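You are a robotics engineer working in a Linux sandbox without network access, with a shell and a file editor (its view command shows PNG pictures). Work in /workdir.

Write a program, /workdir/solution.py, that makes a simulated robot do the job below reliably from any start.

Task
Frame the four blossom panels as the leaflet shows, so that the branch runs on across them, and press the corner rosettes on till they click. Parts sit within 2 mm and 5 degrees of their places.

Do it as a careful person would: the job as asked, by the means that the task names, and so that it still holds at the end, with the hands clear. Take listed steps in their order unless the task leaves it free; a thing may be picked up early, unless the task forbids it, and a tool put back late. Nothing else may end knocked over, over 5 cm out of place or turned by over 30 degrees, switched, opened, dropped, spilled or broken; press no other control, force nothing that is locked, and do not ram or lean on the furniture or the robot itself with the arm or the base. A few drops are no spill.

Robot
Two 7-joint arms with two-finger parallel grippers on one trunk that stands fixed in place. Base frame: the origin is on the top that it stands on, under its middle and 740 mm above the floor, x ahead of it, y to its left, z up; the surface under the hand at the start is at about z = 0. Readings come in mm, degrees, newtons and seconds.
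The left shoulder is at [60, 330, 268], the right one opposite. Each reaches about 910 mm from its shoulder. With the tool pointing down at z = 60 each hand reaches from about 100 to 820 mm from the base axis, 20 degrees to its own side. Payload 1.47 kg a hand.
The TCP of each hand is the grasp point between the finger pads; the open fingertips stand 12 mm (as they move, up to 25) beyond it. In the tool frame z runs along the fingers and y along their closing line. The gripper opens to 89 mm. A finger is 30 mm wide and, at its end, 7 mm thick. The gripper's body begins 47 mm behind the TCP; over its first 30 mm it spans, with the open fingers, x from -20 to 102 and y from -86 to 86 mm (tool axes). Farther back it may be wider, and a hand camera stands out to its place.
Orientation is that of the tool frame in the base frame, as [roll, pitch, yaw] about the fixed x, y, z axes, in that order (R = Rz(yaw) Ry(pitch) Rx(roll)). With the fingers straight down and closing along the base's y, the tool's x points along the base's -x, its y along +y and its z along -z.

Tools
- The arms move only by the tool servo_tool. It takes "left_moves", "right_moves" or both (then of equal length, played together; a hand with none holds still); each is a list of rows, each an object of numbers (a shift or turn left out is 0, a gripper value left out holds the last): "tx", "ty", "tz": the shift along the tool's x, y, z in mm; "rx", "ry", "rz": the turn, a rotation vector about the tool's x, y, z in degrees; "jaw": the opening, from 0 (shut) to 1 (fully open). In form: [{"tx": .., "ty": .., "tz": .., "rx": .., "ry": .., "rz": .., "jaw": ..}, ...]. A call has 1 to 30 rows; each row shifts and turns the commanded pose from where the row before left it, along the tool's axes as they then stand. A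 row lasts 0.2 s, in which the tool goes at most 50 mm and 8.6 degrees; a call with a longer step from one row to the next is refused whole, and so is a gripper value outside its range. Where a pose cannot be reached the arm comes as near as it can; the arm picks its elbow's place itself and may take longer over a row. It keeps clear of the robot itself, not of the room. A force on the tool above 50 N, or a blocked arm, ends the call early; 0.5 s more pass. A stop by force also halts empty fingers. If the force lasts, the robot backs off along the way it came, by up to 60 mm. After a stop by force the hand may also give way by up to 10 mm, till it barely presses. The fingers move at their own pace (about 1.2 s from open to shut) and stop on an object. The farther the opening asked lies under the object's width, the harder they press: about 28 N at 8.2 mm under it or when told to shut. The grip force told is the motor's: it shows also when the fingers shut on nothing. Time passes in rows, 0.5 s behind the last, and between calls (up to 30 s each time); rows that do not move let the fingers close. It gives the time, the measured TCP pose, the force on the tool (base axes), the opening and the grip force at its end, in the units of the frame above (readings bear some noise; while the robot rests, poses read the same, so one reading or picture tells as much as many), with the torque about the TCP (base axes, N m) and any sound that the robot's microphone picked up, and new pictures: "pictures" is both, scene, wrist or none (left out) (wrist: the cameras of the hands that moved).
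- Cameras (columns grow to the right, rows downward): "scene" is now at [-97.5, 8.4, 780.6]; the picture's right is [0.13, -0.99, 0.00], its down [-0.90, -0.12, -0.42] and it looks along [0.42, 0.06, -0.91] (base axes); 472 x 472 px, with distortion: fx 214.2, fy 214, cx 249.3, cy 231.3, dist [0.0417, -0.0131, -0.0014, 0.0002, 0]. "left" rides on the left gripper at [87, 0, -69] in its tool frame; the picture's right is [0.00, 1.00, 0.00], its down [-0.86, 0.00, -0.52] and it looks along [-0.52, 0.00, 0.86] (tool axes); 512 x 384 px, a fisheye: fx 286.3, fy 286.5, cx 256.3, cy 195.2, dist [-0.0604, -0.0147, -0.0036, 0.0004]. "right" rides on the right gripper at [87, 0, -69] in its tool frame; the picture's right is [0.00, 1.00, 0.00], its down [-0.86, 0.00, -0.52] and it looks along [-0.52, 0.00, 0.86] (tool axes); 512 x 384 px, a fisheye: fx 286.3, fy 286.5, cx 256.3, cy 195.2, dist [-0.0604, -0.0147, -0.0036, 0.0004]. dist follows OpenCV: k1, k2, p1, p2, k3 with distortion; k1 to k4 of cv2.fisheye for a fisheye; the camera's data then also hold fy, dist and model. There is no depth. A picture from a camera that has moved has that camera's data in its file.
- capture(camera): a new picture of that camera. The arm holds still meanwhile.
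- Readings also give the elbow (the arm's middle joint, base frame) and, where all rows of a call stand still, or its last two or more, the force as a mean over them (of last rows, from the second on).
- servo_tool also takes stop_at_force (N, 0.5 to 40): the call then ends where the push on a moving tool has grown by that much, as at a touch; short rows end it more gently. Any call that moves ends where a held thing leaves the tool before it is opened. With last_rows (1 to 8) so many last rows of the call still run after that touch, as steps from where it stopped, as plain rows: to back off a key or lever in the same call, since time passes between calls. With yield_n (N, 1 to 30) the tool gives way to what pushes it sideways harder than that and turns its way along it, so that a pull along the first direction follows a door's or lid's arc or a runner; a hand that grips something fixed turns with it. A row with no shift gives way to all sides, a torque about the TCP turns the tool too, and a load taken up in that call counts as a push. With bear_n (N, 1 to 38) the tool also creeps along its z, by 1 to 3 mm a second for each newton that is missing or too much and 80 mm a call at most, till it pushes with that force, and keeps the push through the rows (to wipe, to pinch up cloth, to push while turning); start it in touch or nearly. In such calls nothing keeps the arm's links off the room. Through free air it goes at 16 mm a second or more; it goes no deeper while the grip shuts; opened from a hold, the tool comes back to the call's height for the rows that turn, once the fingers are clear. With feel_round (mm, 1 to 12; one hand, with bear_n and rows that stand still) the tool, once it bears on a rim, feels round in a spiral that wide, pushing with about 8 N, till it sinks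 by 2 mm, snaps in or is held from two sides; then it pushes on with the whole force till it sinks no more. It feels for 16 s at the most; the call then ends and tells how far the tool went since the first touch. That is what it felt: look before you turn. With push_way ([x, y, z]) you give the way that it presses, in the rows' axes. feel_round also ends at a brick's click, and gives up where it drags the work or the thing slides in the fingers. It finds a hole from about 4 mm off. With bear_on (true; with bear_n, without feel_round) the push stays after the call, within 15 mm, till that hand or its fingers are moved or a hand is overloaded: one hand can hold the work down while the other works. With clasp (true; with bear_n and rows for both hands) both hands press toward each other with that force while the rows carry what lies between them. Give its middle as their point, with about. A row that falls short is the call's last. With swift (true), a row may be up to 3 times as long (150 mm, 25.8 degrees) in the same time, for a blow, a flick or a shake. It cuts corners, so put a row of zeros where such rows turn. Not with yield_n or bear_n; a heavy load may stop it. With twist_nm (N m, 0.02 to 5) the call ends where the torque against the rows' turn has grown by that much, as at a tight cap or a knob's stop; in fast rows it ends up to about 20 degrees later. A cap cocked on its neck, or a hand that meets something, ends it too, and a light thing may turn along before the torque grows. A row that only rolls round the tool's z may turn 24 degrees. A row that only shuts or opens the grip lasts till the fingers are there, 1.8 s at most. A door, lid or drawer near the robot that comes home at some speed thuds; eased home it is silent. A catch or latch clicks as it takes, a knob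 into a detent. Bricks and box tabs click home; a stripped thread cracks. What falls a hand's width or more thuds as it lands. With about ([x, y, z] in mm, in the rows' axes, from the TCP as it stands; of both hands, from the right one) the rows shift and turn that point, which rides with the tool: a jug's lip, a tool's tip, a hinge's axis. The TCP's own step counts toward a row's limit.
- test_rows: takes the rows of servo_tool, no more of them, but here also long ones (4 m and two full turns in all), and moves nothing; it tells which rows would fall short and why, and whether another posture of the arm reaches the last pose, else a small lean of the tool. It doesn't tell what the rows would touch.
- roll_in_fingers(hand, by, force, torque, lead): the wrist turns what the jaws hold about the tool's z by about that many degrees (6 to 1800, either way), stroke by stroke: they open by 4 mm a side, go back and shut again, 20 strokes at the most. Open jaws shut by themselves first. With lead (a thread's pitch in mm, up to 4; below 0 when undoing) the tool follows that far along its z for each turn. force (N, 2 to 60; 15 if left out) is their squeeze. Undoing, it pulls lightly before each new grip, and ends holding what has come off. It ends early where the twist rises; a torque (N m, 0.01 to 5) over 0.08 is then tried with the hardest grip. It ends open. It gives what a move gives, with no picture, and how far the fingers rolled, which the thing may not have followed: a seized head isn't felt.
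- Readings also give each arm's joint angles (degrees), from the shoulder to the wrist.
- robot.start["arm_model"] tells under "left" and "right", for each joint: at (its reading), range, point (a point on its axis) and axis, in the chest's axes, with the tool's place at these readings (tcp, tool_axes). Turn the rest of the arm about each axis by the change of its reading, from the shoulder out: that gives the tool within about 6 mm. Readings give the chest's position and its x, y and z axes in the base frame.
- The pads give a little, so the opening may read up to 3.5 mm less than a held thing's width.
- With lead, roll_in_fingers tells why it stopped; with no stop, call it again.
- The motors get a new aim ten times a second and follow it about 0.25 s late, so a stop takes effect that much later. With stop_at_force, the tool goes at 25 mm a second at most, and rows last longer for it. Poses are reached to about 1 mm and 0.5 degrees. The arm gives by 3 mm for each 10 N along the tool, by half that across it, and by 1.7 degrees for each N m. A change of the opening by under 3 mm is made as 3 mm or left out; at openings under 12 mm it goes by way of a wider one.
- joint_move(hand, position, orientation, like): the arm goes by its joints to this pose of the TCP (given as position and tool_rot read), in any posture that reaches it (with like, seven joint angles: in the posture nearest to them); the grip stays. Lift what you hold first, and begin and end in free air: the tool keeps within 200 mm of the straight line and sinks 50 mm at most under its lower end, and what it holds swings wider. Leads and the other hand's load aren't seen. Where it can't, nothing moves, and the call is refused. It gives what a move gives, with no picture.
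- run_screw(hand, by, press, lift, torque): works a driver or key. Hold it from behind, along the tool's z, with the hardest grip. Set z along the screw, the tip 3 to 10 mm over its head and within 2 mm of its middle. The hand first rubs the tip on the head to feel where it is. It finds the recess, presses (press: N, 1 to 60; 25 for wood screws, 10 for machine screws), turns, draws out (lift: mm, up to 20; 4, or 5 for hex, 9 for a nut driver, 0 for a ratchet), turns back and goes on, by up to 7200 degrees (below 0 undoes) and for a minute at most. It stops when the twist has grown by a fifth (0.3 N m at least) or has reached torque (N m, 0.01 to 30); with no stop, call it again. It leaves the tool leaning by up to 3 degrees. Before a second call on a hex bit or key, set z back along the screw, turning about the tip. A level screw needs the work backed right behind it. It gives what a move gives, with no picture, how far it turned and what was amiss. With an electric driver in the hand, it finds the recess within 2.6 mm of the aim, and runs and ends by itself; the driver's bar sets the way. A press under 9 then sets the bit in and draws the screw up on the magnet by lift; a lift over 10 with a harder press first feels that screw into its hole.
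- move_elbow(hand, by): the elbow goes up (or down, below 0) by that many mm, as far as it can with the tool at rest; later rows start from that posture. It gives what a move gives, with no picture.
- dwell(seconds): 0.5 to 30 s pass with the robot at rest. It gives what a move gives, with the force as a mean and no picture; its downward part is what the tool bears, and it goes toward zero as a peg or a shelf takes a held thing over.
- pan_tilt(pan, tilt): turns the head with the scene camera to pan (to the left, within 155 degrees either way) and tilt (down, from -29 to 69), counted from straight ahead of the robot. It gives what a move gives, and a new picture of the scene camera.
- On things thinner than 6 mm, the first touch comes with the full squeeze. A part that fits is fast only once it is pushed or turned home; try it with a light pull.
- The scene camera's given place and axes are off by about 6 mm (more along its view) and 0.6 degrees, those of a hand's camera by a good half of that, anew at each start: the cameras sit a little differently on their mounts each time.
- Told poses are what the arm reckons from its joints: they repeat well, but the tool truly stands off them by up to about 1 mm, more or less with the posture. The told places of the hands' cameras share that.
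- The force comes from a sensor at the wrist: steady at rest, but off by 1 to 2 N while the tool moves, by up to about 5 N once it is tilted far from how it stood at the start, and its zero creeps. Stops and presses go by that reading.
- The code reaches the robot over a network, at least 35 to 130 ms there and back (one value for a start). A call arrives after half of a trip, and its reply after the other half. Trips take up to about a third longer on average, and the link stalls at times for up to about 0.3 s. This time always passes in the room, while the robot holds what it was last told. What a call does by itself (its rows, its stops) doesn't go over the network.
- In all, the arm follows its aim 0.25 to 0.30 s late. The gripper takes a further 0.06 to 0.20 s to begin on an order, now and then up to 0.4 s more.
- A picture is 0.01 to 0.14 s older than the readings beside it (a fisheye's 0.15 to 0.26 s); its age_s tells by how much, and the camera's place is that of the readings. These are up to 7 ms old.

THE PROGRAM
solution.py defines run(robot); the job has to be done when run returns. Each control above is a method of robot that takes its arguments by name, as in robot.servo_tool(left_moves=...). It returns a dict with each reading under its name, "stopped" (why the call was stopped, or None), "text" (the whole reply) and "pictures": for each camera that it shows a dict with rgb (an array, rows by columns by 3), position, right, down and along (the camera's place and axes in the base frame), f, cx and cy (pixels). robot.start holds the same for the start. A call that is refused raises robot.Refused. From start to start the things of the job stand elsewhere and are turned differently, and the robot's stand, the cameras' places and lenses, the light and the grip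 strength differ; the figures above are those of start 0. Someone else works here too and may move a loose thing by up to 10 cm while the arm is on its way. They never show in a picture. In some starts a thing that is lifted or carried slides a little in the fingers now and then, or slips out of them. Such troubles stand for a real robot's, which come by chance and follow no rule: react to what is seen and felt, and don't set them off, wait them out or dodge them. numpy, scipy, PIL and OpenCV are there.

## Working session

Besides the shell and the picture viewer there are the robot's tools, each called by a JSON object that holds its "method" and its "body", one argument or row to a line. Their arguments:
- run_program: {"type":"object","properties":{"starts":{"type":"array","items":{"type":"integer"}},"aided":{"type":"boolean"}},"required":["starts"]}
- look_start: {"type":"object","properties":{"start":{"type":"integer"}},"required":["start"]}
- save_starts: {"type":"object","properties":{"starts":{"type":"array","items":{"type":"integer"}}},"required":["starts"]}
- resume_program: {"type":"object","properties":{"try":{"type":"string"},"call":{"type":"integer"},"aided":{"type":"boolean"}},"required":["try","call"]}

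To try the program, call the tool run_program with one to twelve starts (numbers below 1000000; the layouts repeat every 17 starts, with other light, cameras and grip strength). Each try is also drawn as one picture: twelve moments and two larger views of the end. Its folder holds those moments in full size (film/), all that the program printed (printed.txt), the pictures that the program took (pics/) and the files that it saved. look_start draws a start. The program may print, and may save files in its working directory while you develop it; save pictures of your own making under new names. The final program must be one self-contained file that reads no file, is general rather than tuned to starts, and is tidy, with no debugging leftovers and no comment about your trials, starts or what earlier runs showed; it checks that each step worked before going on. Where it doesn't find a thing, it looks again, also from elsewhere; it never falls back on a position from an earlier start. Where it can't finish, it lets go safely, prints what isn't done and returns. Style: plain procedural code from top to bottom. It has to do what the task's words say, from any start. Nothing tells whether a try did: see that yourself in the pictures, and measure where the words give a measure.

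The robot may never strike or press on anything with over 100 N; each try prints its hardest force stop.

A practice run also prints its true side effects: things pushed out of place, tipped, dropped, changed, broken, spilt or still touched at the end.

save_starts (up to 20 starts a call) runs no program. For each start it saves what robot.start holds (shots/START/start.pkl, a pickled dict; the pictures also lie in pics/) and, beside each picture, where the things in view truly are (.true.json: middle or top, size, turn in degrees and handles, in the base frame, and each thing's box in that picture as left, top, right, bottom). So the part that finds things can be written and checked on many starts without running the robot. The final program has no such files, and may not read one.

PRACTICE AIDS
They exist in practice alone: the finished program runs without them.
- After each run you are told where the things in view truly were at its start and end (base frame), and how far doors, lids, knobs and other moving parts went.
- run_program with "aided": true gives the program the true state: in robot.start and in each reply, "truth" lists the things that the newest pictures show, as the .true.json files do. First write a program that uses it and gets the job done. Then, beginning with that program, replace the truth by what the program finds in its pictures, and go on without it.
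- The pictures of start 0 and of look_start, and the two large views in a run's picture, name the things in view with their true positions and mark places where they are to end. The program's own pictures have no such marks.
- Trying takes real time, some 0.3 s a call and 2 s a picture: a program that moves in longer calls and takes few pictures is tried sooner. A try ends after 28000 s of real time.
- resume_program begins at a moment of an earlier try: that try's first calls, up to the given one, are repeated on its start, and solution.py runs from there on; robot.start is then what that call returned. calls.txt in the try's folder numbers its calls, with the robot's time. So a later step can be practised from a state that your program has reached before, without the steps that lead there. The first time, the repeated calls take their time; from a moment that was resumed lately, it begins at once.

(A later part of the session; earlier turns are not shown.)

```bash
cd /workdir && wc -l src/*.py && cat src/a_base.py src/b_cam.py src/c_stray.py
```

```text
  149 src/a_base.py
   80 src/b_cam.py
  358 src/c_fit.py
  141 src/c_stray.py
  350 src/d_arm.py
  235 src/e_plan.py
  428 src/f_job.py
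   35 src/t_survey.py
   62 src/z_dev.py
 1838 total
"""Frames the four blossom panels: panels, long mouldings, short mouldings, rosettes.

Lengths are in mm and angles in degrees. A pose is a 4 x 4 matrix. A part's own frame has its
origin in the middle of its underside and x along its length.
"""
from contextlib import suppress
from itertools import islice, product
from types import SimpleNamespace

import cv2
import numpy as np
from numpy.linalg import inv, norm
from scipy.ndimage import gaussian_filter1d, map_coordinates
from scipy.spatial.transform import Rotation

HANDS = ("left", "right")
OTHER = {"left": "right", "right": "left"}
OUTWARD = {"left": 1, "right": -1}

# What the program knows at present: the last readings, the arms and the things on the table.
now = SimpleNamespace()


class Trouble(Exception):
    """A step did not work out."""


# ---------------------------------------------------------------- poses and solids

def pose(x=0.0, y=0.0, z=0.0, yaw=0.0, pitch=0.0, roll=0.0):
    matrix = np.eye(4)
    matrix[:3, :3] = Rotation.from_euler("xyz", [roll, pitch, yaw], degrees=True).as_matrix()
    matrix[:3, 3] = x, y, z
    return matrix


def from_step(step):
    """The pose for a shift and a rotation vector."""
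    matrix = np.eye(4)
    matrix[:3, :3] = cv2.Rodrigues(np.radians(step[3:6]))[0]
    matrix[:3, 3] = step[:3]
    return matrix


def step_between(start, end):
    """Shift and rotation vector from one pose to another, in the axes of the first."""
    change = inv(start) @ end
    return np.r_[change[:3, 3], Rotation.from_matrix(change[:3, :3]).as_rotvec(degrees=True)]


def carried(frame, points):
    return np.asarray(points, float) @ frame[:3, :3].T + frame[:3, 3]


def raised(frame, by):
    return pose(z=by) @ frame


def yaw_of(frame):
    return np.degrees(np.arctan2(frame[1, 0], frame[0, 0]))


def wrapped(angle):
    return (angle + 180) % 360 - 180


def unit(vectors):
    return vectors / (norm(vectors, axis=-1, keepdims=True) + 1e-12)


def prism(outline, low, high):
    """An upright convex prism, as ten planes (outward normal and offset), some of them repeated."""
    outline = np.asarray(outline, float)
    along = unit(np.roll(outline, -1, 0) - outline)
    normals = np.c_[along[:, 1], -along[:, 0]]
    sides = np.c_[normals, np.zeros(len(outline)), -(normals * outline).sum(1)]
    return np.resize(np.vstack([sides, [0, 0, 1, -high], [0, 0, -1, low]]), (10, 4))


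def oblong(x0, x1, y0, y1):
    (x0, x1), (y0, y1) = sorted((x0, x1)), sorted((y0, y1))
    return [(x0, y0), (x1, y0), (x1, y1), (x0, y1)]


def octagon(radius, x=0.0, y=0.0):
    """An octagon with flats toward x and y; the radius is that of its corners."""
    angles = np.radians(np.arange(22.5, 360, 45))
    return np.c_[x + radius * np.cos(angles), y + radius * np.sin(angles)]


def solids_at(frame, prisms):
    return np.array([prism(*shape) for shape in prisms]).reshape(-1, 10, 4) @ inv(frame)


def distance_to(solids, points):
    """Roughly how far each point is from the nearest solid; never more than it truly is."""
    return (np.tensordot(points, solids[..., :3], (-1, -1)) + solids[..., 3]).max(-1).min(-1, initial=np.inf)


def ray_lengths(solids, eye, rays):
    """How far each ray goes till it meets each solid (infinite where it misses)."""
    rate = np.tensordot(rays, solids[..., :3], (-1, -1)) + 1e-12
    reach = -(solids[..., :3] @ eye + solids[..., 3]) / rate
    enter = np.where(rate < 0, reach, 0).max(-1)
    leave = np.where(rate > 0, reach, np.inf).min(-1)
    return np.where(enter < leave, enter, np.inf)


# ---------------------------------------------------------------- the kit

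POCKET = (46.6, 140.6)
POCKET_X = (-93, -31, 31, 93)
POCKET_FLOOR, BOARD_TOP, FRAME_TOP, PEG_TOP, ROSETTE_TOP = 9, 12, 32, 40, 47
PEG_X, PEG_Y = 134, 88
CORNERS = list(product((-PEG_X, PEG_X), (-PEG_Y, PEG_Y)))

# The leaflet's picture: the panels from left to right, with the middles of their blossoms.
BLOSSOMS = {
    "white": [(54, -12), (15.5, 3)],
    "pink": [(33, -8), (0.5, 10), (-58, -8)],
    "red": [(62, 8), (44, -10), (-19, 7), (-44, -10)],
    "blue": [(39, 9), (-7, -8), (-27, 11), (-48, -8), (-67, 8)],
}

# Each kind of thing as prisms (outline, low, high), and its length and width.
PRISMS = {
    "panel": [(oblong(-70, 70, -23, 23), 0, 15.7)],
    "long": [(oblong(-121.5, 121.5, -12, 12), 0, 17.7)]
            + [(oblong(s * 121, s * 146, -12, 12), 0, 10) for s in (-1, 1)],
    "short": [(oblong(-76, 76, -12, 12), 0, 17.7)]
             + [(oblong(s * 75.5, s * 100, -12, 12), 10, 20) for s in (-1, 1)],
    "rosette": [(octagon(13.4), 0, 8), (octagon(11.3), 7.5, 11)],
    "board": [(oblong(-146, 146, -100, 100), 0, POCKET_FLOOR)]
             + [(oblong(-146, 146, s * 71.5, s * 100), 8, BOARD_TOP) for s in (-1, 1)]
             + [(oblong(s * 117.5, s * 146, -99, 99), 8, BOARD_TOP) for s in (-1, 1)]
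             + [(oblong(x - 6.5, x + 6.5, -99, 99), 8, BOARD_TOP) for x in (-62, 0, 62)],
}
# What is not gold on a part: the blossoms and a rosette's jewel.
TRIM = {name: [(octagon(11.8, *middle), 15, 18.5) for middle in middles] for name, middles in BLOSSOMS.items()}
TRIM["rosette"] = [(octagon(5), 10, 14.5)]
FLUTES = {"long": [(oblong(-115, 115, -8, 8), 15, 21)], "short": [(oblong(-70, 70, -8, 8), 15, 21)]}
PEGS = [(octagon(4.5, x, y), BOARD_TOP, PEG_TOP) for x, y in CORNERS]
SIZE = {"panel": (140, 46), "long": (292, 24), "short": (200, 24), "rosette": (24, 24),
        "board": (292, 200), "leaflet": (420, 193)}
THICKNESS = {"panel": 15.7, "long": 20, "short": 20, "rosette": 11}
LEAFLET_HEIGHT = 265

# The parts in the leaflet's order, and how many there are of each.
COUNT = {"panel": 4, "long": 2, "short": 2, "rosette": 4}


# ---------------------------------------------------------------- cameras

CAMERA_MOUNT = pose(87, 0, -69, yaw=90, roll=-31.17)
# From this much green on, a pixel is too bright to show its colour.
GLARE = 240


def project(lens, camera, points):
    """The pixels at which a camera sees these points, and whether they are well inside its picture."""
    local = (points - camera[:3, 3]) @ camera[:3, :3]
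    sideways = norm(local[..., :2], axis=-1) + 1e-9
    angle = np.arctan2(sideways, local[..., 2])
    if lens["model"] == "fisheye":
        radius = angle * np.polyval([*lens["dist"][3::-1], 1], angle ** 2)
    else:
        slope = np.tan(np.minimum(angle, 1.0))
        radius = slope * np.polyval([lens["dist"][4], lens["dist"][1], lens["dist"][0], 1], slope ** 2)
    pixels = local[..., :2] * (radius / sideways)[..., None] * [lens["f"], lens["fy"]] + [lens["cx"], lens["cy"]]
    size = np.array(lens["rgb"].shape[1::-1])
    return pixels, (angle < 0.98) & (pixels > 4).all(-1) & (pixels < size - 5).all(-1)


def sample(image, pixels):
    """An image's channels at these pixels."""
    at = [pixels[..., 1], pixels[..., 0]]
    channels = np.moveaxis(image, 2, 0)
    return np.stack([map_coordinates(channel, at, float, order=1, mode="nearest") for channel in channels], -1)


def tint_of(rgb):
    """Red and blue against green, as logarithms: a shadow leaves them much as they are."""
    logs = np.log(rgb + 6)
    return logs[..., [0, 2]] - logs[..., [1]]


def smoothed(lens):
    return cv2.GaussianBlur(lens["rgb"].astype(np.float32), (0, 0), 0.7)


def table_tint(tint):
    greenish = (tint < -0.04).all(-1)
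    return np.median(tint[greenish], axis=0)


def colours(tint, table):
    """Which pixels are gold and which are the table's green."""
    red, blue = np.moveaxis(tint - table, -1, 0)
    return (red > 0.2) & (blue < -0.22), (abs(red) < 0.14) & (abs(blue) < 0.2)


def look(hand):
    """A picture from a hand's camera, taken at rest, with the pose of the tool."""
    servo(hand, [{}], pictures="wrist")
    lens = now.read["pictures"][hand]
    tint = tint_of(smoothed(lens))
    if now.arms[hand].table_tint is None:
        now.arms[hand].table_tint = table_tint(tint)
    return SimpleNamespace(hand=hand, lens=lens, tool=tool_pose(hand), gap=finger_gap(hand), tint=tint)


def camera_of(view):
    return view.tool @ now.arms[view.hand].mount


def find_table(lens):
    """The table's top in a picture of the scene camera: its pose (y toward the wall) and size."""
    camera = np.eye(4)
    camera[:3] = np.transpose([lens[key] for key in ("right", "down", "along", "position")])
    x, y = np.meshgrid(np.arange(-700, 1300, 5.0), np.arange(-1300, 1300, 5.0))
    pixels, seen = project(lens, camera, np.dstack([x, y, 0 * x]))
    tint = tint_of(smoothed(lens))
    green = colours(tint, table_tint(tint))[1] & (tint[..., 0] < -0.02)
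    top = cv2.remap(green.astype(np.uint8), pixels.astype(np.float32), None, cv2.INTER_NEAREST) & seen
    count, labels, stats, _ = cv2.connectedComponentsWithStats(cv2.morphologyEx(top, cv2.MORPH_OPEN, np.ones((5, 5))))
    top = np.isin(labels, [i for i in range(1, count) if stats[i, cv2.CC_STAT_AREA] > 400])
    centre, size, yaw = cv2.minAreaRect(np.c_[x[top], y[top]].astype(np.float32))
    yaw = (yaw + 90 * (size[0] < size[1])) % 180 - 180
    return pose(*centre, yaw=yaw), (max(size), min(size))


# ---------------------------------------------------------------- finding a part that has fallen on something

# Pictures are laid out on a level sheet of cells round the place, at this height.
SHEET_HEIGHT, SHEET_CELL, SHEET_CELLS = 25, 2, 260
# The ways in which a part may come to rest, as pitch and roll; the first is upright.
RESTS = {"panel": [(0, 0), (180, 0)], "rosette": [(0, 0), (90, 0), (160, 0)],
         "long": [(0, 0), (0, 90), (0, -90), (0, 180)], "short": [(0, 0), (0, 90), (0, -90), (0, 180)]}


def first_met(part, eye, cells, hiding):
    """Along the rays through these cells: the height of the first thing other than the part, and if it is gold."""
    others = [other for other in now.parts if other is not part]
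    gold = [solids_at(other.pose, PRISMS[other.kind]) for other in others]
    plain = [solids_at(other.pose, TRIM[other.name]) for other in others if other.name in TRIM]
    plain += [solids_at(now.board.pose, PRISMS["board"]), solids_at(pose(z=8), GROUND), *hiding]
    lengths = np.array([ray_lengths(solids, eye, cells - eye).min(-1) for solids in gold + plain])
    return eye[2] + lengths.min(0) * (SHEET_HEIGHT - eye[2]), lengths.argmin(0) < len(gold)


def sheet_of(view, part, cells):
    """What a view shows on the sheet, and what it would show without the part.

    `shown` is 1 for gold, -1 for any other colour and 0 where that is unclear; `striped` is likewise."""
    eye, picture = camera_of(view)[:3, 3], smoothed(view.lens)
    pixels, seen = project(view.lens, camera_of(view), cells)
    seen &= ((cells > cells[0]) & (cells < cells[-1]))[:, :2].all(1)
    rgb = sample(picture, pixels)
    red, blue = np.moveaxis(tint_of(rgb) - now.arms[view.hand].table_tint, -1, 0)
    shown = np.clip(np.minimum(red - 0.2, -0.22 - blue) / 0.15, -1, 1)
    shown[np.where(shown > 0, rgb[..., 0] < 40, rgb[..., 0] > GLARE)] = 0
    shown[red > 1.1] = -1
    light = np.log(picture + 10)
    ripple = cv2.GaussianBlur(abs(light - cv2.GaussianBlur(light, (0, 0), 1.5)), (0, 0), 1.5)
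    striped = np.minimum(sample(ripple, pixels)[..., 0] / 0.011 - 1, 1)
    hiding = solids_at(now.board.pose, PEGS), finger_solids(view), now.tall - (0, 0, 0, 6)
    heights, gold = first_met(part, eye, cells, hiding)
    return SimpleNamespace(eye=eye, shown=shown, striped=striped, gold=gold, heights=np.where(seen, heights, np.inf))


def skin(part):
    """Small patches of a part's surface: their places from its middle, and their normals times their areas."""
    size = np.array([*SIZE[part.kind], THICKNESS[part.kind]])
    counts = np.ceil(size / (size.prod() / 500) ** (1 / 3)).astype(int)
    cell, solids = size / counts, solids_at(pose(z=-size[2] / 2), PRISMS[part.kind])
    centres = (np.array(list(np.ndindex(*counts))) + 0.5) * cell - size / 2
    centres = centres[distance_to(solids, centres) < 0.1]
    patches = [(centre + way * cell / 2, way * cell.prod() / cell) for way in np.vstack([np.eye(3), -np.eye(3)])
               for centre in centres[distance_to(solids, centres + way * cell) > 0.1]]
    points, areas = np.moveaxis(patches, 1, 0)
    return points + np.random.default_rng(0).uniform(-0.5, 0.5, points.shape) * cell * (areas == 0), areas


def middle_height(part, turn):
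    """How high a part's middle is when it rests on the table, turned like this."""
    return -carried(turn, skin(part)[0])[:, 2].min()


def jewel_redness(middle, views):
    """How red the pictures are where a rosette would have its jewel if its middle were at this pose."""
    points, redness = carried(middle, list(product((-2, 0, 2), (-2, 0, 2), (6, 8)))), 0
    for view in views:
        pixels, seen = project(view.lens, camera_of(view), points)
        tint = sample(view.tint, pixels) - now.arms[view.hand].table_tint
        redness += seen @ np.maximum(tint.sum(1) - 0.5, 0)
    return redness


def locate(part, place, views, spread, least):
    """Finds how a part lies, on whatever it has come down on, by trying many poses about a place.

    The best pose is the lowest that accounts for where the pictures show gold and where they do not.
    Returns how much it accounts for; if that is less than `least`, 0, and the part is left as it was."""
    span = (np.arange(SHEET_CELLS) - SHEET_CELLS / 2) * SHEET_CELL
    cells = np.array(list(product(place[0, 3] + span, place[1, 3] + span, [SHEET_HEIGHT])))
    ground = first_met(part, np.r_[place[:2, 3], 1e5], cells, [])[0]
    sheets = [sheet_of(view, part, cells) for view in views]
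    body, areas = skin(part)
    underside = pose(z=-THICKNESS[part.kind] / 2)
    gold = distance_to(solids_at(underside, TRIM.get(part.name, [])), body) > 0
    fluted = distance_to(solids_at(underside, FLUTES.get(part.kind, [])), body) < 0

    def cell_at(xy):
        return np.clip(np.rint((xy - cells[0, :2]) / SHEET_CELL), 0, SHEET_CELLS - 1).astype(int) @ (SHEET_CELLS, 1)

    def judge(poses):
        """Sets the poses onto what lies under them; gives what each explains and what share of it fits."""
        turns = Rotation.from_euler("xyz", poses[:, :2:-1], degrees=True).as_matrix().transpose(0, 2, 1)
        points = body @ turns + poses[:, None, :3]
        sunk = (ground[cell_at(points[..., :2])] + 0.5 - points[..., 2]).max(1)
        lift = np.clip(0, sunk, sunk + 12)
        poses[:, 2] += lift
        points[..., 2] += lift[:, None]
        gain, fitting, clear = 0, 0, 1
        for sheet in sheets:
            rays = points - sheet.eye
            at = cell_at(sheet.eye[:2] + rays[..., :2] * (SHEET_HEIGHT - sheet.eye[2]) / rays[..., 2:])
            facing = np.maximum(unit((turns @ (sheet.eye - poses[:, :3])[..., None])[..., 0]) @ areas.T, 0)
            shown = sheet.shown[at] * (points[..., 2] > sheet.heights[at] - 1) * facing
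            weight = (1.0 * gold - sheet.gold[at]) * (1 + 0.5 * fluted * sheet.striped[at])
            gain += (shown * weight).sum(1) / np.prod(SIZE[part.kind]) / len(sheets)
            fitting, clear = fitting + np.maximum(shown * (2 * gold - 1), 0).sum(1), clear + abs(shown).sum(1)
        return gain, fitting / clear

    dice, found = np.random.default_rng(0), []
    for rest in RESTS[part.kind]:
        poses = np.r_[place[:2, 3], 0, yaw_of(place), rest] + dice.normal(size=(6000, 6)) * [1, 1, 0, 1, 0, 0] * spread
        poses[::2, 3] += 180
        for scale in np.geomspace(1.5, 0.08, 14):
            gain, share = np.hstack([judge(some) for some in np.array_split(poses, 8)])
            merit = gain - 0.0005 * poses[:, 2] - abs(poses[:, 4:] - rest) @ (0.0005, 0.002) - 0.01 * any(rest)
            order = np.argsort(-merit)
            best = poses[order[0]]
            nudges = dice.normal((0, 0, -0.5, 0, 0, 0), 1, (960, 6)) * [5, 5, 6, 4, 4, 6]
            poses = poses[order[:60]].repeat(16, 0) + scale * nudges
            poses[0] = best
            poses[:, 4:] = rest + np.clip(poses[:, 4:] - rest, -40, 40)
        if part.kind == "rosette" and rest == (0, 0):
            merit *= 1.25 if jewel_redness(pose(*best), views) > 5 else 0.75
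        if part.kind == "rosette" and rest == (90, 0):
            best = max(best, best + (0, 0, 0, 180, 0, 0), key=lambda way: jewel_redness(pose(*way), views))
        found.append((merit[order[0]], gain[order[0]], share[order[0]], rest, best))
    _, gain, share, rest, best = max(found, key=lambda result: result[0])
    if gain < least or share < 0.75:
        return 0
    tumble = pose(0, 0, 0, 0, *rest)
    part.pose = pose(*best) @ tumble.T @ pose(z=-middle_height(part, tumble))
    part.fallen, part.rest = True, rest
    if part.kind == "rosette" and any(rest):
        part.pose = pose(*best[:2], part.pose[2, 3] * (part.pose[2, 3] > 5), best[3])
    return gain


def stray_gold(part, views):
    """The place on the table where most gold shows that no other thing accounts for; None if none does."""
    cells, gold, _ = table_maps(views)
    for other in now.parts + [now.board]:
        gold[covered(cells, other, 10) & (other is not part)] = 0
    gold = cv2.GaussianBlur(gold, (0, 0), 8 / CELL)
    return pose(*cells.reshape(-1, 3)[gold.argmax(), :2], yaw=yaw_of(part.pose)) if gold.max() > 0.25 else None
```

```bash
cd /workdir && cat src/f_job.py
```

```text
# ---------------------------------------------------------------- handling the parts

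# How far a held part may have slid, in the tool's axes at the fingertips.
IN_FINGERS = np.array([6, 0.6, 3, 0.4, 5, 0.4])
# How far a part may be from its seat once it is let go.
NEAR_SEAT = {"panel": np.array([2, 2, 2, 2, 1, 1]), "long": np.array([2, 2, 1, 0.3, 1, 1])}
NEAR_SEAT["short"] = NEAR_SEAT["long"]
# How high above its seat a part first meets the pocket's rim or the pegs' tips.
ENTRY = {"panel": 3, "long": 28, "short": 18, "rosette": 8}
# Tries beside the measured place: along the tool's x and across it. The far ones land on the rim.
SEARCH = [(0, 0), (0, 3), (0, 0), (1, 0), (-1, 0), (0, 1), (0, -1), (0, -3), (0, 0), (2.2, 0), (-2.2, 0), (0, 0)]


def underside(part, frame):
    """The corners of a part's underside, if it were at this pose."""
    length, width = SIZE[part.kind]
    return carried(frame, [(x * length / 2, y * width / 2, 0) for x in (-1, 1) for y in (-1, 1)])


def holds(hand):
    load = now.arms[hand].load
    return load is not None and abs(finger_gap(hand) - SIZE[load.kind][1]) < (9 if load.fallen else 4)


def see_held(hand):
    """Measures how the part sits in the fingers, looking farther afield if it has slid. Returns the view."""
    arm, view = now.arms[hand], look(hand)
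    part = arm.load
    if not holds(hand):
        raise Trouble(f"the {part.kind} has slipped out of the fingers")
    tips = view.tool @ pose(z=finger_length(view.gap) - 4)
    spread = IN_FINGERS * ([0.5, 1, 0.4, 1, 0.3, 1] if part.kind == "rosette" else 1)
    best, found = 0.5, None
    part.pose = view.tool @ arm.grip
    if visible_edges(view, part)[0].sum() < 16:
        return view
    for reach in (4, 12, 30):
        part.pose = view.tool @ arm.grip
        quality = fit(part, [view], spread, reach, tips)
        if quality > best:
            best, found = quality + 0.03, part.pose
        if best > 0.93:
            break
    if found is None:
        raise Trouble(f"the {part.kind} does not sit in the fingers as it should")
    part.pose, arm.grip = found, inv(view.tool) @ found
    return view


def see_board(view, reach):
    level = pose(*now.board.pose[:2, 3], yaw=yaw_of(now.board.pose))
    put_board(level)
    if fit(now.board, [view], BOARD_NEARBY, reach) < 0.4:
        put_board(level)
        raise Trouble("the board is not where it was")


def lies_as_planned(hand, part):
    """Measures a part on the table from close by. Tells whether it lies much as was thought."""
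    planned, name, view = part.pose, part.name, look(hand)
    if fit_loose(part, [view], 10) < 0.5:
        now.arms[hand].tried.append(raised(view.tool, -HOVER))
        raise Trouble(f"the {part.kind} is not where it was")
    if part.kind == "panel":
        name_panel(part, [view])
    change = step_between(planned, part.pose)
    return part.name == name and norm(change[:2]) < 5 and abs(change[5]) < 6


def take(part, plan):
    """Picks a part up. Returns False, with nothing touched, if the plan turns out not to suit."""
    hand, arm = plan.hand, now.arms[plan.hand]
    set_gap(hand, plan.gap)
    over_part = raised(part.pose, HOVER) @ plan.grasp
    arrived = roam(hand, over_part)
    if arrived:
        move(hand, over_part)
        if not part.astray and not lies_as_planned(hand, part):
            return False
    arm.tried += [part.pose @ plan.grasp, plan.target @ plan.grasp]
    now.daring += 2
    if not arrived or rehearse(hand, part, plan.grasp, plan.gap, plan.target):
        return False
    move(hand, raised(part.pose, HOVER - 15) @ plan.grasp)
    if lower(hand, HOVER - 15, 6) and tool_pose(hand)[2, 3] > (part.pose @ plan.grasp)[2, 3] + 3.5:
        raise Trouble(f"the fingers met something above the {part.kind}")
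    set_gap(hand, 0)
    slid = step_between(part.pose @ plan.grasp, tool_pose(hand))
    arm.load, arm.grip = part, inv(plan.grasp @ from_step(slid * [1, 0, 1, 0, 1, 0]))
    part.astray = True
    if not holds(hand):
        raise Trouble(f"the fingers missed the {part.kind}")
    follow(hand, way_up(part, arm.aim))
    try:
        if not part.fallen:
            see_held(hand)
    except Trouble:
        if holds(hand):
            lower(hand, HOVER, 8)
            let_go(hand, 12)
        raise
    return True


def let_go(hand, extra):
    """Opens the fingers by a little and draws them straight up; from under a tumbled part, back first."""
    arm = now.arms[hand]
    part, arm.load = arm.load, None
    part.pose = tool_pose(hand) @ arm.grip
    set_gap(hand, SIZE[part.kind][1] + extra)
    if any(part.rest):
        move(hand, arm.aim @ pose(z=-30), 10)
    rise_to(hand, arm.aim[2, 3] + HOVER + 10)


def set_down(hand, spot):
    """Lays the held part on the table. One that had fallen has to be looked at again."""
    arm, part = now.arms[hand], now.arms[hand].load
    if not travel(hand, hover_over(spot) @ inv(arm.grip)):
        raise Trouble(f"no way to lay the {part.kind} down")
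    move(hand, raised(spot, 25) @ inv(arm.grip), 15)
    lower(hand, 27, 8)
    let_go(hand, 12)
    part.pose, part.astray = pose(*part.pose[:2, 3], yaw=yaw_of(part.pose)), part.fallen


def line_up(hand, goal):
    """Brings the held part to a pose as exactly as the joints allow."""
    arm = now.arms[hand]
    tool = goal @ inv(arm.grip)
    move(hand, tool, 10)
    for _ in range(4):
        miss = underside(arm.load, tool_pose(hand) @ arm.grip) - underside(arm.load, goal)
        if abs(miss[:, :2]).max() < 0.55:
            break
        move(hand, arm.aim @ from_step(0.6 * step_between(tool_pose(hand), tool)))


def off_seat(part, seat):
    """How far a part's corners are from their places: the most sideways, and the most upward."""
    miss = underside(part, inv(now.board.pose @ seat) @ part.pose) - underside(part, np.eye(4))
    return abs(miss[:, :2]).max(), miss[:, 2].max()


def slide_onto_pegs(hand, seat):
    """Lowers a moulding onto its pegs till the fingers are just above the panels.

    It is drawn outward and rocked in, one end after the other, so that the corner laps do not catch."""
    arm = now.arms[hand]
    if lower(hand, ENTRY[arm.load.kind] + 3 - 12.5, 8):
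        return
    outward = 1.8 * np.sign(seat[:2, 1] @ seat[:2, 3])
    depth = lowest_fingertip(arm.aim, finger_gap(hand)) - 28
    tilt = np.degrees(depth / (SIZE[arm.load.kind][0] - 48))
    path = [arm.aim]
    for along, share, pitch in ((-2, 0, 0), (-2, 0.5, tilt), (2, 0.5, tilt), (2, 1, 0), (0, 1, 0)):
        goal = arm.aim @ arm.grip @ pose(along, outward, -share * depth, pitch=pitch)
        path += line(path[-1], goal @ inv(arm.grip), 1.5)
    feel(hand, path[1:], 15)


def insert(hand, seat):
    """Brings the held part over its seat and lets it in, trying again where it catches.

    A pocket is so shallow that, in doubt, a panel counts as in only if it lies lower than it did on the rim."""
    arm, part = now.arms[hand], now.arms[hand].load
    if not travel(hand, hover_over(now.board.pose @ seat) @ inv(arm.grip)):
        raise Trouble(f"no way to the {part.kind}'s seat")
    for _ in range(3):
        grip = arm.grip
        see_board(see_held(hand), 12)
        if norm(step_between(grip, arm.grip)[3:]) < 2 or part.kind == "rosette":
            break
        move(hand, hover_over(now.board.pose @ seat) @ inv(arm.grip), 12)
    above = raised(seat, ENTRY[part.kind] + 3)
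    move(hand, now.board.pose @ raised(above, 2) @ inv(arm.grip), 12)
    low_enough = {"panel": 1.1, "long": 15, "short": 9, "rosette": 5.5}[part.kind]
    seated_height = (now.board.pose @ seat @ inv(arm.grip))[2, 3]
    for along, across in SEARCH:
        see_board(see_held(hand), 6)
        aside = unit(arm.aim[:3, :2].T * [1, 1, 0]).T @ (along, across)
        line_up(hand, pose(*aside) @ now.board.pose @ above)
        if part.kind in ("long", "short"):
            slide_onto_pegs(hand, seat)
        else:
            lower(hand, ENTRY[part.kind] + 3 + (2.5 if part.kind == "panel" else -1), 7)
        see_board(see_held(hand), 10)
        sideways, upward = off_seat(part, seat)
        if part.kind == "panel":
            upward = max(upward - 2.2, tool_pose(hand)[2, 3] - seated_height)
        if sideways < (2.2 if part.kind == "panel" else 5) and upward < low_enough:
            let_go(hand, 7)
            return
        if part.kind == "panel":
            low_enough = np.clip(upward - 2.2, low_enough, 3.2)
        rise_to(hand, (now.board.pose @ raised(above, 2) @ inv(arm.grip))[2, 3])
    raise Trouble(f"the {part.kind} will not go in")


def press(point, force):
    """Presses on a point of the board with shut fingers. Returns the height reached and what was heard."""
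    tips = (now.board.pose @ pose(*point))[:3, 3]
    options = []
    for hand, lean in product(HANDS, (0, 10, -10, 20, -20)):
        for yaw in (yaw_of(now.arms[hand].aim), *range(0, 360, 30)):
            tool = pose(*tips, yaw=yaw, pitch=-lean) @ FINGERS_DOWN @ pose(z=-finger_length(0))
            cost = strain(hand, tool) + abs(lean) / 3 + norm(step_between(now.arms[hand].aim, tool)) / 150
            if np.isfinite(cost) and clearance(hand, [tool], hand_balls(0)) > 4:
                options.append((cost, hand, tool))
    for _, hand, tool in sorted(options, key=lambda option: option[0]):
        park(OTHER[hand])
        set_gap(hand, 0)
        if roam(hand, raised(tool, 25)) and in_reach(hand, [[tool]]):
            break
    else:
        raise Trouble("no way to press there")
    move(hand, raised(tool, 12))
    lower(hand, 43, force)
    height, heard = tool_pose(hand)[2, 3] + point[2] - tool[2, 3], now.read.get("heard") or ""
    rise_to(hand, tool[2, 3] + 40)
    return height, heard


def lies_in_seat(part, seat, views):
    """Tells whether these pictures show a part lying in its seat."""
    before = part.pose
    part.seat, part.pose = seat, now.board.pose @ seat
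    quality = fit(part, views, NEAR_SEAT[part.kind], 8)
    sideways, upward = off_seat(part, seat)
    part.seat, part.pose = None, before
    return quality > 0.4 and (sideways < 2 and upward < 3.2 if part.kind == "panel" else sideways < 4.5 and upward < 6)


def press_on(seat):
    """Presses a rosette till it clicks; one that is home already shows by its height."""
    for force in (33, 40):
        height, heard = press((*seat[:2, 3], ROSETTE_TOP), force)
        if abs(height - ROSETTE_TOP) > 3.5:
            raise Trouble("the rosette is not on its peg")
        if "snap" in heard:
            return
    if height > ROSETTE_TOP + 1.6:
        raise Trouble("the rosette will not click")


def finish(part, seat, views):
    """Makes sure that a part which has been let go is home in this seat."""
    if part.kind == "rosette":
        press_on(seat)
    elif not lies_in_seat(part, seat, views):
        raise Trouble(f"the {part.kind} does not lie in its seat")
    part.seat, part.pose, part.astray = seat, now.board.pose @ seat, False


def fit_part(part, hand, seat):
    """Puts the held part into its seat and makes sure of it."""
    insert(hand, seat)
    part.pose, view = now.board.pose @ seat, look(hand)
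    see_board(view, 10)
    finish(part, seat, [view])


def advance(kind):
    """Brings one part of this kind to its seat or to a handier spot. A part that lies astray goes first.

    Where there is no way with the usual margin round the hand, it dares a few mm less."""
    for hand in HANDS:
        straighten(hand)
    loose = [part for part in loose_parts() if part.kind == kind and free_seats(part)]
    loose.sort(key=lambda part: min(norm(part.pose[:2, 3] - arm.aim[:2, 3]) for arm in now.arms.values()))
    for daring, part in product((0, 7), strays() or loose):
        now.daring = daring
        plan = plan_for(part)
        if plan is None:
            continue
        if take(part, plan):
            if plan.seat is None:
                set_down(plan.hand, plan.target)
            else:
                fit_part(part, plan.hand, plan.seat)
        return
    raise Trouble(f"no {kind} found that a hand can take")


def put_aside(hand):
    """Lays the held part on the handiest free spot or, with no way to one, on what is under it."""
    arm = now.arms[hand]
    rise_to(hand, (hover_over(arm.aim @ arm.grip) @ inv(arm.grip))[2, 3] + 50)
    spots = free_spots(arm.load)
    tools = spots @ inv(arm.grip)
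    order = np.argsort(strain(hand, tools) + norm(tools[:, :3] - arm.aim[:3], axis=(1, 2)) / 200)
    for spot in spots[order[:40]]:
        if travel(hand, hover_over(spot) @ inv(arm.grip)):
            set_down(hand, spot)
            return
    with suppress(Trouble):
        lower(hand, (arm.aim @ arm.grip)[2, 3] + 2, 5)
    let_go(hand, 8)


def free_hands():
    """Lays down what is held, notes where something has slipped out, and lifts the hands clear."""
    for hand, arm in now.arms.items():
        if holds(hand):
            put_aside(hand)
        elif arm.load is not None:
            let_go(hand, 12)
        rise_to(hand, 100)


# ---------------------------------------------------------------- the job

MOST_STEPS, MOST_TROUBLES = 100, 14


def survey(shift):
    """Pictures of the whole table from above, taken all round each arm's foot."""
    views = []
    for hand in sorted(HANDS, key=lambda hand: now.arms[hand].parked):
        park(OTHER[hand])
        set_gap(hand, 89)
        out = OUTWARD[hand]
        for bearing in (-70, -35, 0, 35, 70):
            for radius in (400 + 3 * shift, 270):
                if roam(hand, from_polar(hand, [radius, out * (bearing + shift), SURVEY_HEIGHT, -out * 90, -28, 0])):
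                    views.append(look(hand))
                    break
    return views


def close_views(place, shift):
    """Close pictures of a place with each camera, the wrist turned three ways."""
    views = []
    for hand in sorted(HANDS, key=lambda hand: now.arms[hand].parked):
        radius, bearing = to_polar(hand, place)[:2]
        park(OTHER[hand])
        set_gap(hand, 89)
        for turn in (-110, 0, 110):
            for nearer, height in ((0, 140), (60, 200), (120, 260)):
                reach = np.clip(radius - nearer, 290, 620)
                if roam(hand, from_polar(hand, [reach, bearing, height, turn + 2 * shift, 0, 0])):
                    views.append(look(hand))
                    break
    return views


def seek(part, place, shift, least):
    """Looks round a place for a part that lies astray. Returns how plainly it shows; 0 if not at all."""
    views = close_views(place, shift)
    if not views:
        return 0
    put_board(pose(*now.board.pose[:2, 3], yaw=yaw_of(now.board.pose)))
    fit(now.board, views, BOARD_NEARBY, 12)
    evidence = locate(part, place, views, 55 + 3 * abs(shift), least)
    seats = [seat for seat in free_seats(part) if norm((now.board.pose @ seat - part.pose)[:3, 3]) < 8]
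    if evidence and seats and not any(part.rest):
        with suppress(Trouble):
            finish(part, seats[0], views_of(part, views, 3))
    return evidence


def find_stray(part, shift):
    """Finds a part near where it left the fingers or else farther off. Tells whether it lies flat on the table."""
    evidence = seek(part, part.pose, shift, 0.015)
    if part.astray and evidence < 0.25:
        place = stray_gold(part, survey(shift))
        if place is not None:
            evidence += seek(part, place, shift, max(evidence, 0.015))
    if not evidence:
        raise Trouble(f"the {part.kind} that fell is not to be seen")
    return not any(part.rest) and underside(part, part.pose)[:, 2].max() < 7


def set_up(robot):
    now.robot, now.read = robot, robot.start
    now.leaflet, now.board, now.parts, now.calibrated, now.daring = None, None, [], False, 0
    now.arms = {hand: set_up_arm(hand) for hand in HANDS}
    now.table, now.table_size = find_table(robot.start["pictures"]["scene"])
    now.tall = room_solids()


def take_stock(attempt):
    """Frees the hands and finds the board and the parts afresh, each time from somewhat other places."""
    shift = (0, 12, -12)[attempt % 3]
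    free_hands()
    lost = strays()
    if lost and not find_stray(lost[0], shift):
        return
    views = survey(shift)
    find_board(views)
    if not now.calibrated:
        calibrate(views + close_views(now.board.pose, shift))
        now.calibrated = True
    find_parts(views)
    if lost and sum(part.kind == lost[0].kind for part in now.parts) < COUNT[lost[0].kind]:
        now.parts += lost
        raise Trouble(f"the {lost[0].kind} that fell is not made out")


def unfinished():
    """The kinds of part that are not all in place, in the leaflet's order."""
    return [kind for kind, count in COUNT.items() if len(seated(kind)) < count]


def run(robot):
    set_up(robot)
    troubles, known = 0, False
    for _ in range(MOST_STEPS):
        if not unfinished() or troubles > MOST_TROUBLES:
            break
        try:
            if known:
                advance(unfinished()[0])
                known = not strays()
            else:
                take_stock(troubles)
                known = True
        except (Trouble, robot.Refused) as trouble:
            print("Trouble:", trouble)
            troubles, known = troubles + 1, False
    with suppress(Trouble, robot.Refused):
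        free_hands()
        for hand in HANDS:
            park(hand)
    for kind in unfinished():
        print(f"Not done: {COUNT[kind] - len(seated(kind))} of {COUNT[kind]} {kind} parts are not in place.")
```

```bash
cd /workdir && cat src/e_plan.py src/z_dev.py build.sh; ls dev
```

```text
# ---------------------------------------------------------------- planning a transfer

HOVER = 55
GRIP_HEIGHT = {"panel": 6.5, "long": 11, "short": 11, "rosette": 2}
# Where along a part to grip it so that the camera sees its near end; the best place first.
SIGHTED_SHIFTS = {"panel": (-16, -2, 14, 32), "long": (57, 68, 82), "short": (14, 27, 43, 60), "rosette": (0,)}
BLIND_SHIFTS = {"panel": (50, -34, -50), "long": (20, -20, -60, 100), "short": (-25, -55), "rosette": (-8, 8)}
PEG_PLAY = 0.6


def free_seats(part):
    """The poses on the board in which this part may still go."""
    if part.kind == "panel":
        seats = [pose(POCKET_X[list(BLOSSOMS).index(part.name)], 0, POCKET_FLOOR, 90)]
    elif part.kind == "long":
        seats = [pose(0, s * (PEG_Y + PEG_PLAY), BOARD_TOP, yaw) for s in (-1, 1) for yaw in (0, 180)]
    elif part.kind == "short":
        seats = [pose(s * (PEG_X + PEG_PLAY), 0, BOARD_TOP, yaw) for s in (-1, 1) for yaw in (90, 270)]
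    else:
        seats = [pose(x, y, FRAME_TOP, yaw) for x, y in CORNERS for yaw in np.arange(22.5, 360, 45)]
    return [seat for seat in seats if all(norm(seat[:2, 3] - done.seat[:2, 3]) > 5 for done in seated(part.kind))]


def grasps(part, awkward):
    """Tool poses in a part's frame, each with a cost. Awkward ones will do only to move it aside."""
    kind = part.kind
    turns = range(0, 360, 45 if kind == "rosette" and not any(part.rest) else 180)
    shifts = SIGHTED_SHIFTS[kind] + (BLIND_SHIFTS[kind] if awkward else ())
    leans = (0, 15, -12, 30) + ((-24, -32, 42, 52) if awkward else ()) + (67,) * (part.rest[0] > 90)
    for turn, shift, lean, higher in product(turns, shifts, leans, (0, 3) if awkward else (0,)):
        cost = abs(lean) / (10 if awkward else 4) + abs(shift - shifts[0]) / 30 + higher
        height = GRIP_HEIGHT[kind] + higher + 15 * abs(np.sin(np.radians(lean)))
        if kind == "rosette":
            corner = min(1 + 15 * np.cos(np.radians(lean)), 11)
            shift = np.clip(shift * (abs(lean) < 20) + lean / 2.5, -corner, corner)
        tips = pose(yaw=turn) @ pose(shift, 0, height, pitch=-lean) @ FINGERS_DOWN
        yield tips @ pose(z=-finger_length(SIZE[kind][1])), cost


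def strain(hand, tools):
    """How hard these tool poses are for an arm; infinite where they are plainly out of its reach."""
    wrist = tools[..., :3, 3] - 247 * tools[..., :3, 2] - [*now.arms[hand].foot, 268]
    radius = norm(wrist[..., :2], axis=-1)
    bearing = np.arctan2(wrist[..., 1], wrist[..., 0])
    turn = wrapped(np.degrees(np.arctan2(tools[..., 1, 0], tools[..., 0, 0]) - bearing))
    possible = (radius > 190) & (abs(norm(wrist, axis=-1) - 488) < 252) & (abs(turn) < 165)
    lean = np.degrees(np.arccos(np.clip(-tools[..., 2, 2], -1, 1)))
    return np.where(possible, ((radius - 450) / 230) ** 4 + (turn / 150) ** 4 + (lean / 54) ** 8, np.inf)


def low_things(but):
    """The board and the parts, with room for flutes and blossoms."""
    solids = [solids_at(now.board.pose, PRISMS["board"] + PEGS)]
    solids += [solids_at(part.pose, [(outline, low, high + 2.5) for outline, low, high in PRISMS[part.kind]])
               for part in now.parts if part is not but]
    return np.vstack(solids)


def lowest_fingertip(tool, gap):
    return carried(tool, [(x, 0, finger_length(gap)) for x in (-15, 15)])[:, 2].min()


def body_height(tool, gap):
    """How high the lowest point of the gripper's body is."""
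    balls = hand_balls(gap)
    body = balls_at(tool, balls[balls[:, 2] < -40])
    return (body[:, 2] - body[:, 3]).min()


def leans_far(tool):
    """Such a hand needs more room, as its body and the forearm come down beside it."""
    return tool[2, 2] > -0.7


def opening_for(hand, part, tool):
    """How far to open to take a part with the tool at this pose; None where there is no room."""
    things = low_things(part)
    for gap, margin in ((SIZE[part.kind][1] + 15, 3), (SIZE[part.kind][1] + 8, 1)):
        tip, balls = finger_length(gap), hand_balls(gap)
        fingers = [(x, side * (gap / 2 + radius), tip - back, radius) for x in (-11.5, -4, 4, 11.5)
                   for side in (-1, 1) for back, radius in ((3, 3.5), (11, 3.5), (25, 7))]
        low = balls_at(tool, np.vstack([fingers, balls[balls[:, 2] < -40] + (0, 0, 0, 12 * leans_far(tool))]))
        if ((distance_to(things, low[:, :3]) - low[:, 3]).min() > margin and body_height(tool, gap) > 15
                and clearance(hand, [tool, raised(tool, HOVER)], balls) >= 4 + 40 * leans_far(tool)):
            return gap
    return None


def hover_over(target):
    return raised(target, HOVER + (3 - target[2, 3] if target[2, 2] > 0.8 else 20))


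def way_up(part, tool):
    """The way on which a tool lifts a part; one that lies at an arm's foot is drawn away from it first."""
    outline = carried(part.pose, EDGES[part.kind][:, 0])[:, :2]
    away = min((point - arm.foot for point in outline for arm in now.arms.values()), key=norm)
    clear = pose(*unit(away) * max(FOOT_RADIUS + 25 - norm(away), 0), 4) @ tool
    return line(tool, clear, 8) + line(clear, raised(clear, HOVER - 4), 15)


def rehearse(hand, part, grasp, gap, target):
    """Goes through a transfer in the model and asks the robot. Returns the stage that fails, if any."""
    empty = hand_balls(gap)
    loaded = np.vstack([empty, load_balls(part.kind, inv(grasp))])
    over_part, at_part = raised(part.pose, HOVER) @ grasp, part.pose @ grasp
    over_target, at_target = hover_over(target) @ grasp, target @ grasp
    if clearance(hand, [over_target, at_target], loaded) < 4 + 40 * leans_far(at_target):
        return "put"
    park(OTHER[hand])
    legs, joints, start = [], joint_angles(hand), now.arms[hand].aim
    for stage, over, at, up, balls in (("take", over_part, at_part, way_up(part, at_part), empty),
                                       ("put", over_target, at_target, line(at_target, over_target), loaded)):
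        way = next(free_ways(hand, joints, start, over, balls, spare=3), None)
        dip = line(over, at) + up
        track = way and joints_along(hand, way[1], dip)
        if not track or clearance(hand, dip, empty, track) < 0:
            return stage
        legs, joints, start = legs + way[0] + [line(over, at), up], track[-1], up[-1]
        if not in_reach(hand, legs):
            return stage
    return None


def alike(tools, others):
    """For each pose, how many of the others are much the same."""
    apart = (tools[..., None, :3, :] - np.reshape(others, (-1, 4, 4))[:, :3]) * [60, 60, 60, 1]
    return (norm(apart, axis=(-2, -1)) < 22).sum(-1)


def plan_transfer(part, targets, costs, awkward):
    """The easiest way that works to bring a part to one of these poses; None if there is none.

    What has been tried before, and is needed again because it failed, counts as less easy."""
    if not len(targets):
        return None
    takes, table = [], []
    for (grasp, cost), hand in product(list(grasps(part, awkward)), HANDS):
        tool, tried = part.pose @ grasp, now.arms[hand].tried
        cost += strain(hand, tool) + 0.5 * now.arms[hand].parked + alike(tool, tried)
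        gap = np.isfinite(cost) and opening_for(hand, part, tool)
        if gap and body_height(targets[0] @ grasp, gap) > 8 and lowest_fingertip(targets[0] @ grasp, gap) > -3:
            takes.append((hand, grasp, gap))
            cost += gap < SIZE[part.kind][1] + 10
            table.append(cost + costs + strain(hand, targets @ grasp) + alike(targets @ grasp, tried))
    table = np.array(table)
    for _ in range(150):
        if not np.isfinite(table).any():
            break
        take, index = np.unravel_index(table.argmin(), table.shape)
        hand, grasp, gap = takes[take]
        failed = rehearse(hand, part, grasp, gap, targets[index])
        if failed is None:
            return SimpleNamespace(hand=hand, grasp=grasp, gap=gap, target=targets[index], seat=None,
                                   cost=table[take, index])
        table[take, index if failed == "put" else slice(None)] = np.inf
        table[take] += 0.1
    return None


def free_spots(part):
    """Level poses on the table at which a part would lie well clear of everything else."""
    length, width = SIZE[part.kind]
    x, y = np.array(now.table_size) / 2 - (150 if any(part.rest) else 60)
    places = np.array([now.table @ pose(*at) for at in product(np.arange(-x, x, 35), np.arange(-y, y, 35))])
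    turns = [pose(yaw=yaw) for yaw in range(0, 45 if part.kind == "rosette" else 360, 30)]
    spots = (places[:, None] @ turns).reshape(-1, 4, 4)
    things, room = low_things(part), width / 2 + (80 if any(part.rest) else 28)
    for along in np.linspace(-1, 1, length // 30 + 1) * (length - width) / 2:
        points = (spots @ [along, 0, 8, 1])[:, :3]
        on_top = (abs(carried(inv(now.table), points)[:, :2]) < (x, y)).all(1)
        spots = spots[on_top & (distance_to(things, points * [1, 1, 0] + [0, 0, 11]) > room)
                      & (distance_to(now.tall, points) > width / 2 + 75)]
    return spots


def can_seat(hand, kind, grasp, seat):
    """Whether a hand could hold a part at its seat with this grasp."""
    target = now.board.pose @ seat
    loaded = np.vstack([hand_balls(SIZE[kind][1] + 8), load_balls(kind, inv(grasp))])
    tools = [hover_over(target) @ grasp, target @ grasp]
    if not np.isfinite(strain(hand, tools[1])) or clearance(hand, tools, loaded) < 4:
        return False
    track = [upright(hand, tool) for tool in tools]
    return all(joints is not None for joints in track) and clearance(hand, tools, loaded, track, other_arm=False) >= 5


def plan_righting(part):
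    """A transfer after which a tumbled part is let go turned back so far that it may tip upright.

    Where there is no room for that even when daring, the part is only moved into the open."""
    pitch, roll = part.rest
    tumble, turn = pose(pitch=pitch, roll=roll), pose(pitch=-0.62 * pitch, roll=-np.clip(roll, -57, 57))
    height = middle_height(part, turn @ tumble) + (6 if pitch else 2)
    tipped = raised(turn, height) @ pose(z=-middle_height(part, tumble))
    spots, found = free_spots(part), part.pose
    costs = norm(spots[:, :2, 3] - found[:2, 3], axis=1) / 400
    yaws = range(0, 360, 45) if part.kind == "rosette" and pitch > 90 else [0]
    for targets in [spots @ tipped, spots][:1 + bool(now.daring)]:
        plans = []
        for yaw in yaws:
            part.pose = found @ pose(yaw=yaw)
            plans.append((plan_transfer(part, targets, costs, True), part.pose))
        if any(plan for plan, _ in plans):
            plan, part.pose = min(plans, key=lambda pair: pair[0].cost if pair[0] else np.inf)
            return plan
    return None


def plan_relay(part):
    """A transfer to a free spot from which the part is easy to bring to its seat."""
    spots = free_spots(part)
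    onward = np.full(len(spots), np.inf)
    for (grasp, cost), hand in product(list(grasps(part, False)), HANDS):
        seats = [seat for seat in free_seats(part) if can_seat(hand, part.kind, grasp, seat)]
        if seats:
            cost += strain(hand, now.board.pose @ np.array(seats) @ grasp).min()
            onward = np.minimum(onward, cost + 2 * strain(hand, spots @ grasp))
    onward += norm(spots[:, :2, 3] - part.pose[:2, 3], axis=1) / 400 + 5 * alike(spots, part.pose)
    return plan_transfer(part, spots, onward, True)


def plan_for(part):
    """Straight to the seat, unless it is much easier, or only possible, by way of a spot on the table."""
    if part.astray:
        return plan_righting(part) if any(part.rest) else plan_relay(part)
    plan = plan_transfer(part, now.board.pose @ np.array(free_seats(part)), 0, False)
    if plan:
        plan.seat = inv(now.board.pose) @ plan.target
    if plan is None or plan.cost > 5:
        relay = plan_relay(part)
        if relay and (plan is None or relay.cost + 2 < plan.cost):
            return relay
    return plan


# ======================= development logging (not part of the final program)
import pickle, time, traceback, copy
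_V, _LOG = [], []
def _say(*a):
    _LOG.append('%5.0f v%d ' % (now.read['clock'], len(_V) - 1) + ' '.join(str(x) for x in a))
def _r(x, n=1): return np.round(np.asarray(x, float), n).tolist()
def _wrap(name, after):
    f = globals()[name]
    def g(*a, **k):
        out = f(*a, **k); after(out, *a, **k); return out
    globals()[name] = g
def _state():
    return dict(board=now.board and now.board.pose.copy(), parts=[copy.copy(p) for p in now.parts], tall=now.tall, mounts={h: a.mount for h, a in now.arms.items()},
                grips={h: (a.grip, a.load and [p is a.load for p in now.parts].index(True)) for h, a in now.arms.items()})
_wrap('look', lambda v, h: _V.append(dict(hand=h, lens=v.lens, tool=v.tool, gap=v.gap, state=_state(), clock=now.read['clock'], read={k: x for k, x in now.read.items() if k != 'pictures'})))
_fit = fit
def fit(item, views, spread, reach=8, axes=None):
    p = item.pose; q = _fit(item, views, spread, reach, axes)
    if len(views) == 1: _say('   fit', item.name, 'q%.2f' % q, _r(step_between(p, item.pose)))
    return q
_wrap('calibrate', lambda o, v: _say('mounts', len(v), [_r(step_between(CAMERA_MOUNT, now.arms[h].mount), 2) for h in HANDS]))
_wrap('find_parts', lambda o, v: _say('parts', [(p.name, *_r(p.pose[:3, 3], 0), round(yaw_of(p.pose))) for p in now.parts if p.seat is None]))
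_wrap('plan_for', lambda p, part: _say('PLAN', part.name, _r(part.pose[:2, 3], 0), p and ('relay' if p.seat is None else 'direct', _r(p.cost), p.hand, 'gap', p.gap, 'shift', _r(norm(p.grasp[:2, 3]), 0), 'pick', _r(to_polar(p.hand, part.pose @ p.grasp)[:5], 0), 'put', _r(to_polar(p.hand, p.target @ p.grasp)[:5], 0))))
_wrap('off_seat', lambda o, part, seat: _say('  off_seat', part.name, _r(o), _r(step_between(now.board.pose @ seat, part.pose))))
_wrap('line_up', lambda o, h, goal: _say('  line_up', _r(step_between(goal, tool_pose(h) @ now.arms[h].grip), 2)))
_wrap('lower', lambda o, h, by, force: _say('  lower', _r(by), o, now.read[h + '_position'], 'F', now.read[h + '_ft_force'], now.read.get('heard', '')))
_wrap('press', lambda o, *a: _say('  press', o))
_wrap('fit_part', lambda o, part, *a: _say('DONE', part.name))
_wrap('locate', lambda o, p, pl, v, s, l: _say('LOCATE', p.name, _r(o, 2), p.rest, _r(p.pose[:3, 3]), _r(Rotation.from_matrix(p.pose[:3, :3]).as_euler('xyz', degrees=True)), len(v)))
_wrap('feel', lambda o, h, path, f: f == 15 and _say('  rock', o, now.read[h + '_position'], 'F', now.read[h + '_ft_force']))
_wrap('stray_gold', lambda o, *a: _say('GOLD', o is not None and _r(o[:2, 3])))
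_wrap('plan_for', lambda p, part: part.astray and _say('STRAY PLAN', part.name, p and (_r(p.cost), p.hand, 'gap', p.gap, 'grasp', _r(p.grasp[:3, 3], 0), 'pick', _r(to_polar(p.hand, part.pose @ p.grasp), 0), 'put', _r(to_polar(p.hand, p.target @ p.grasp), 0))))
MOST_TROUBLES = 9

_wrap('servo', lambda o, h, rows, **k: (now.read['stopped'] and 'as was asked' not in now.read['stopped'] or now.read.get('heard')) and _say('  !!', h, now.read['stopped'], now.read.get('heard'), now.read[h + '_position'], len(rows)))
_wrap('set_gap', lambda o, h, g: g == 0 and now.read[h + '_finger_gap'] > 5 and _say('  grip', h))
_wrap('travel', lambda o, h, g: o or _say('  no travel', h, _r(to_polar(h, g), 0)))
_re = straighten
def straighten(h):
    q = joint_angles(h); _re(h)
    if abs(q[2]) > 20: _say('  elbow', h, *q.round().astype(int), '->', *joint_angles(h).round().astype(int), _r(step_between(now.arms[h].aim, tool_pose(h))), now.read['stopped'] or '')
_T = Trouble.__init__
def _ti(self, *a): _T(self, *a); _say('TROUBLE', *a)
Trouble.__init__ = _ti
_run = run
class _Spy:
    def __init__(s, r): s._r = r
    def __getattr__(s, n): return getattr(s._r, n)
    def test_rows(s, **k):
        o = s._r.test_rows(**k)
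        if 'fall short' in o['text']: _say('  TEST', list(k), len(list(k.values())[0]), o['text'][:420].replace('\n', ' '))
        return o
def run(robot):
    robot = _Spy(robot)
    t = time.process_time()
    try: _run(robot)
    except Exception: _say(traceback.format_exc()); print(traceback.format_exc()[-700:])
    _say('END cpu %.0f' % (time.process_time() - t), {k: len(seated(k)) for k in COUNT}); print(_LOG[-1])
    open('log.txt', 'w').write('\n'.join(_LOG) + '\n')
    pickle.dump(dict(start=robot.start, views=_V), open('views.pkl', 'wb'))
#!/bin/sh
cd /workdir
cat src/a_base.py src/b_cam.py src/c_fit.py src/c_stray.py src/d_arm.py src/e_plan.py src/f_job.py > solution.py
[ "$1" = final ] || cat src/z_dev.py >> solution.py
[ "$1" = drop ] && cat dev/drop.py >> solution.py
[ "$1" = tumble ] && cat dev/tumble.py >> solution.py
python3 -c "import ast;ast.parse(open('solution.py').read())"
a.png
all.sh
b.png
cal.py
cam.py
cases
chk.py
chk_more.py
col.py
drop.py
ed.py
ev.py
flip.py
lc.py
lg.sh
lib0.py
loc.py
m2.py
mkcases.py
mont.py
obs.pkl
off.py
prev.py
rt.py
scene0.png
scene1.png
sim.py
survey.py
t.py
t1.py
t2.py
t3.py
t4.py
t5.py
t6.py
t7.py
t8.py
truth.py
tumble.py
v.py
w.py
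```

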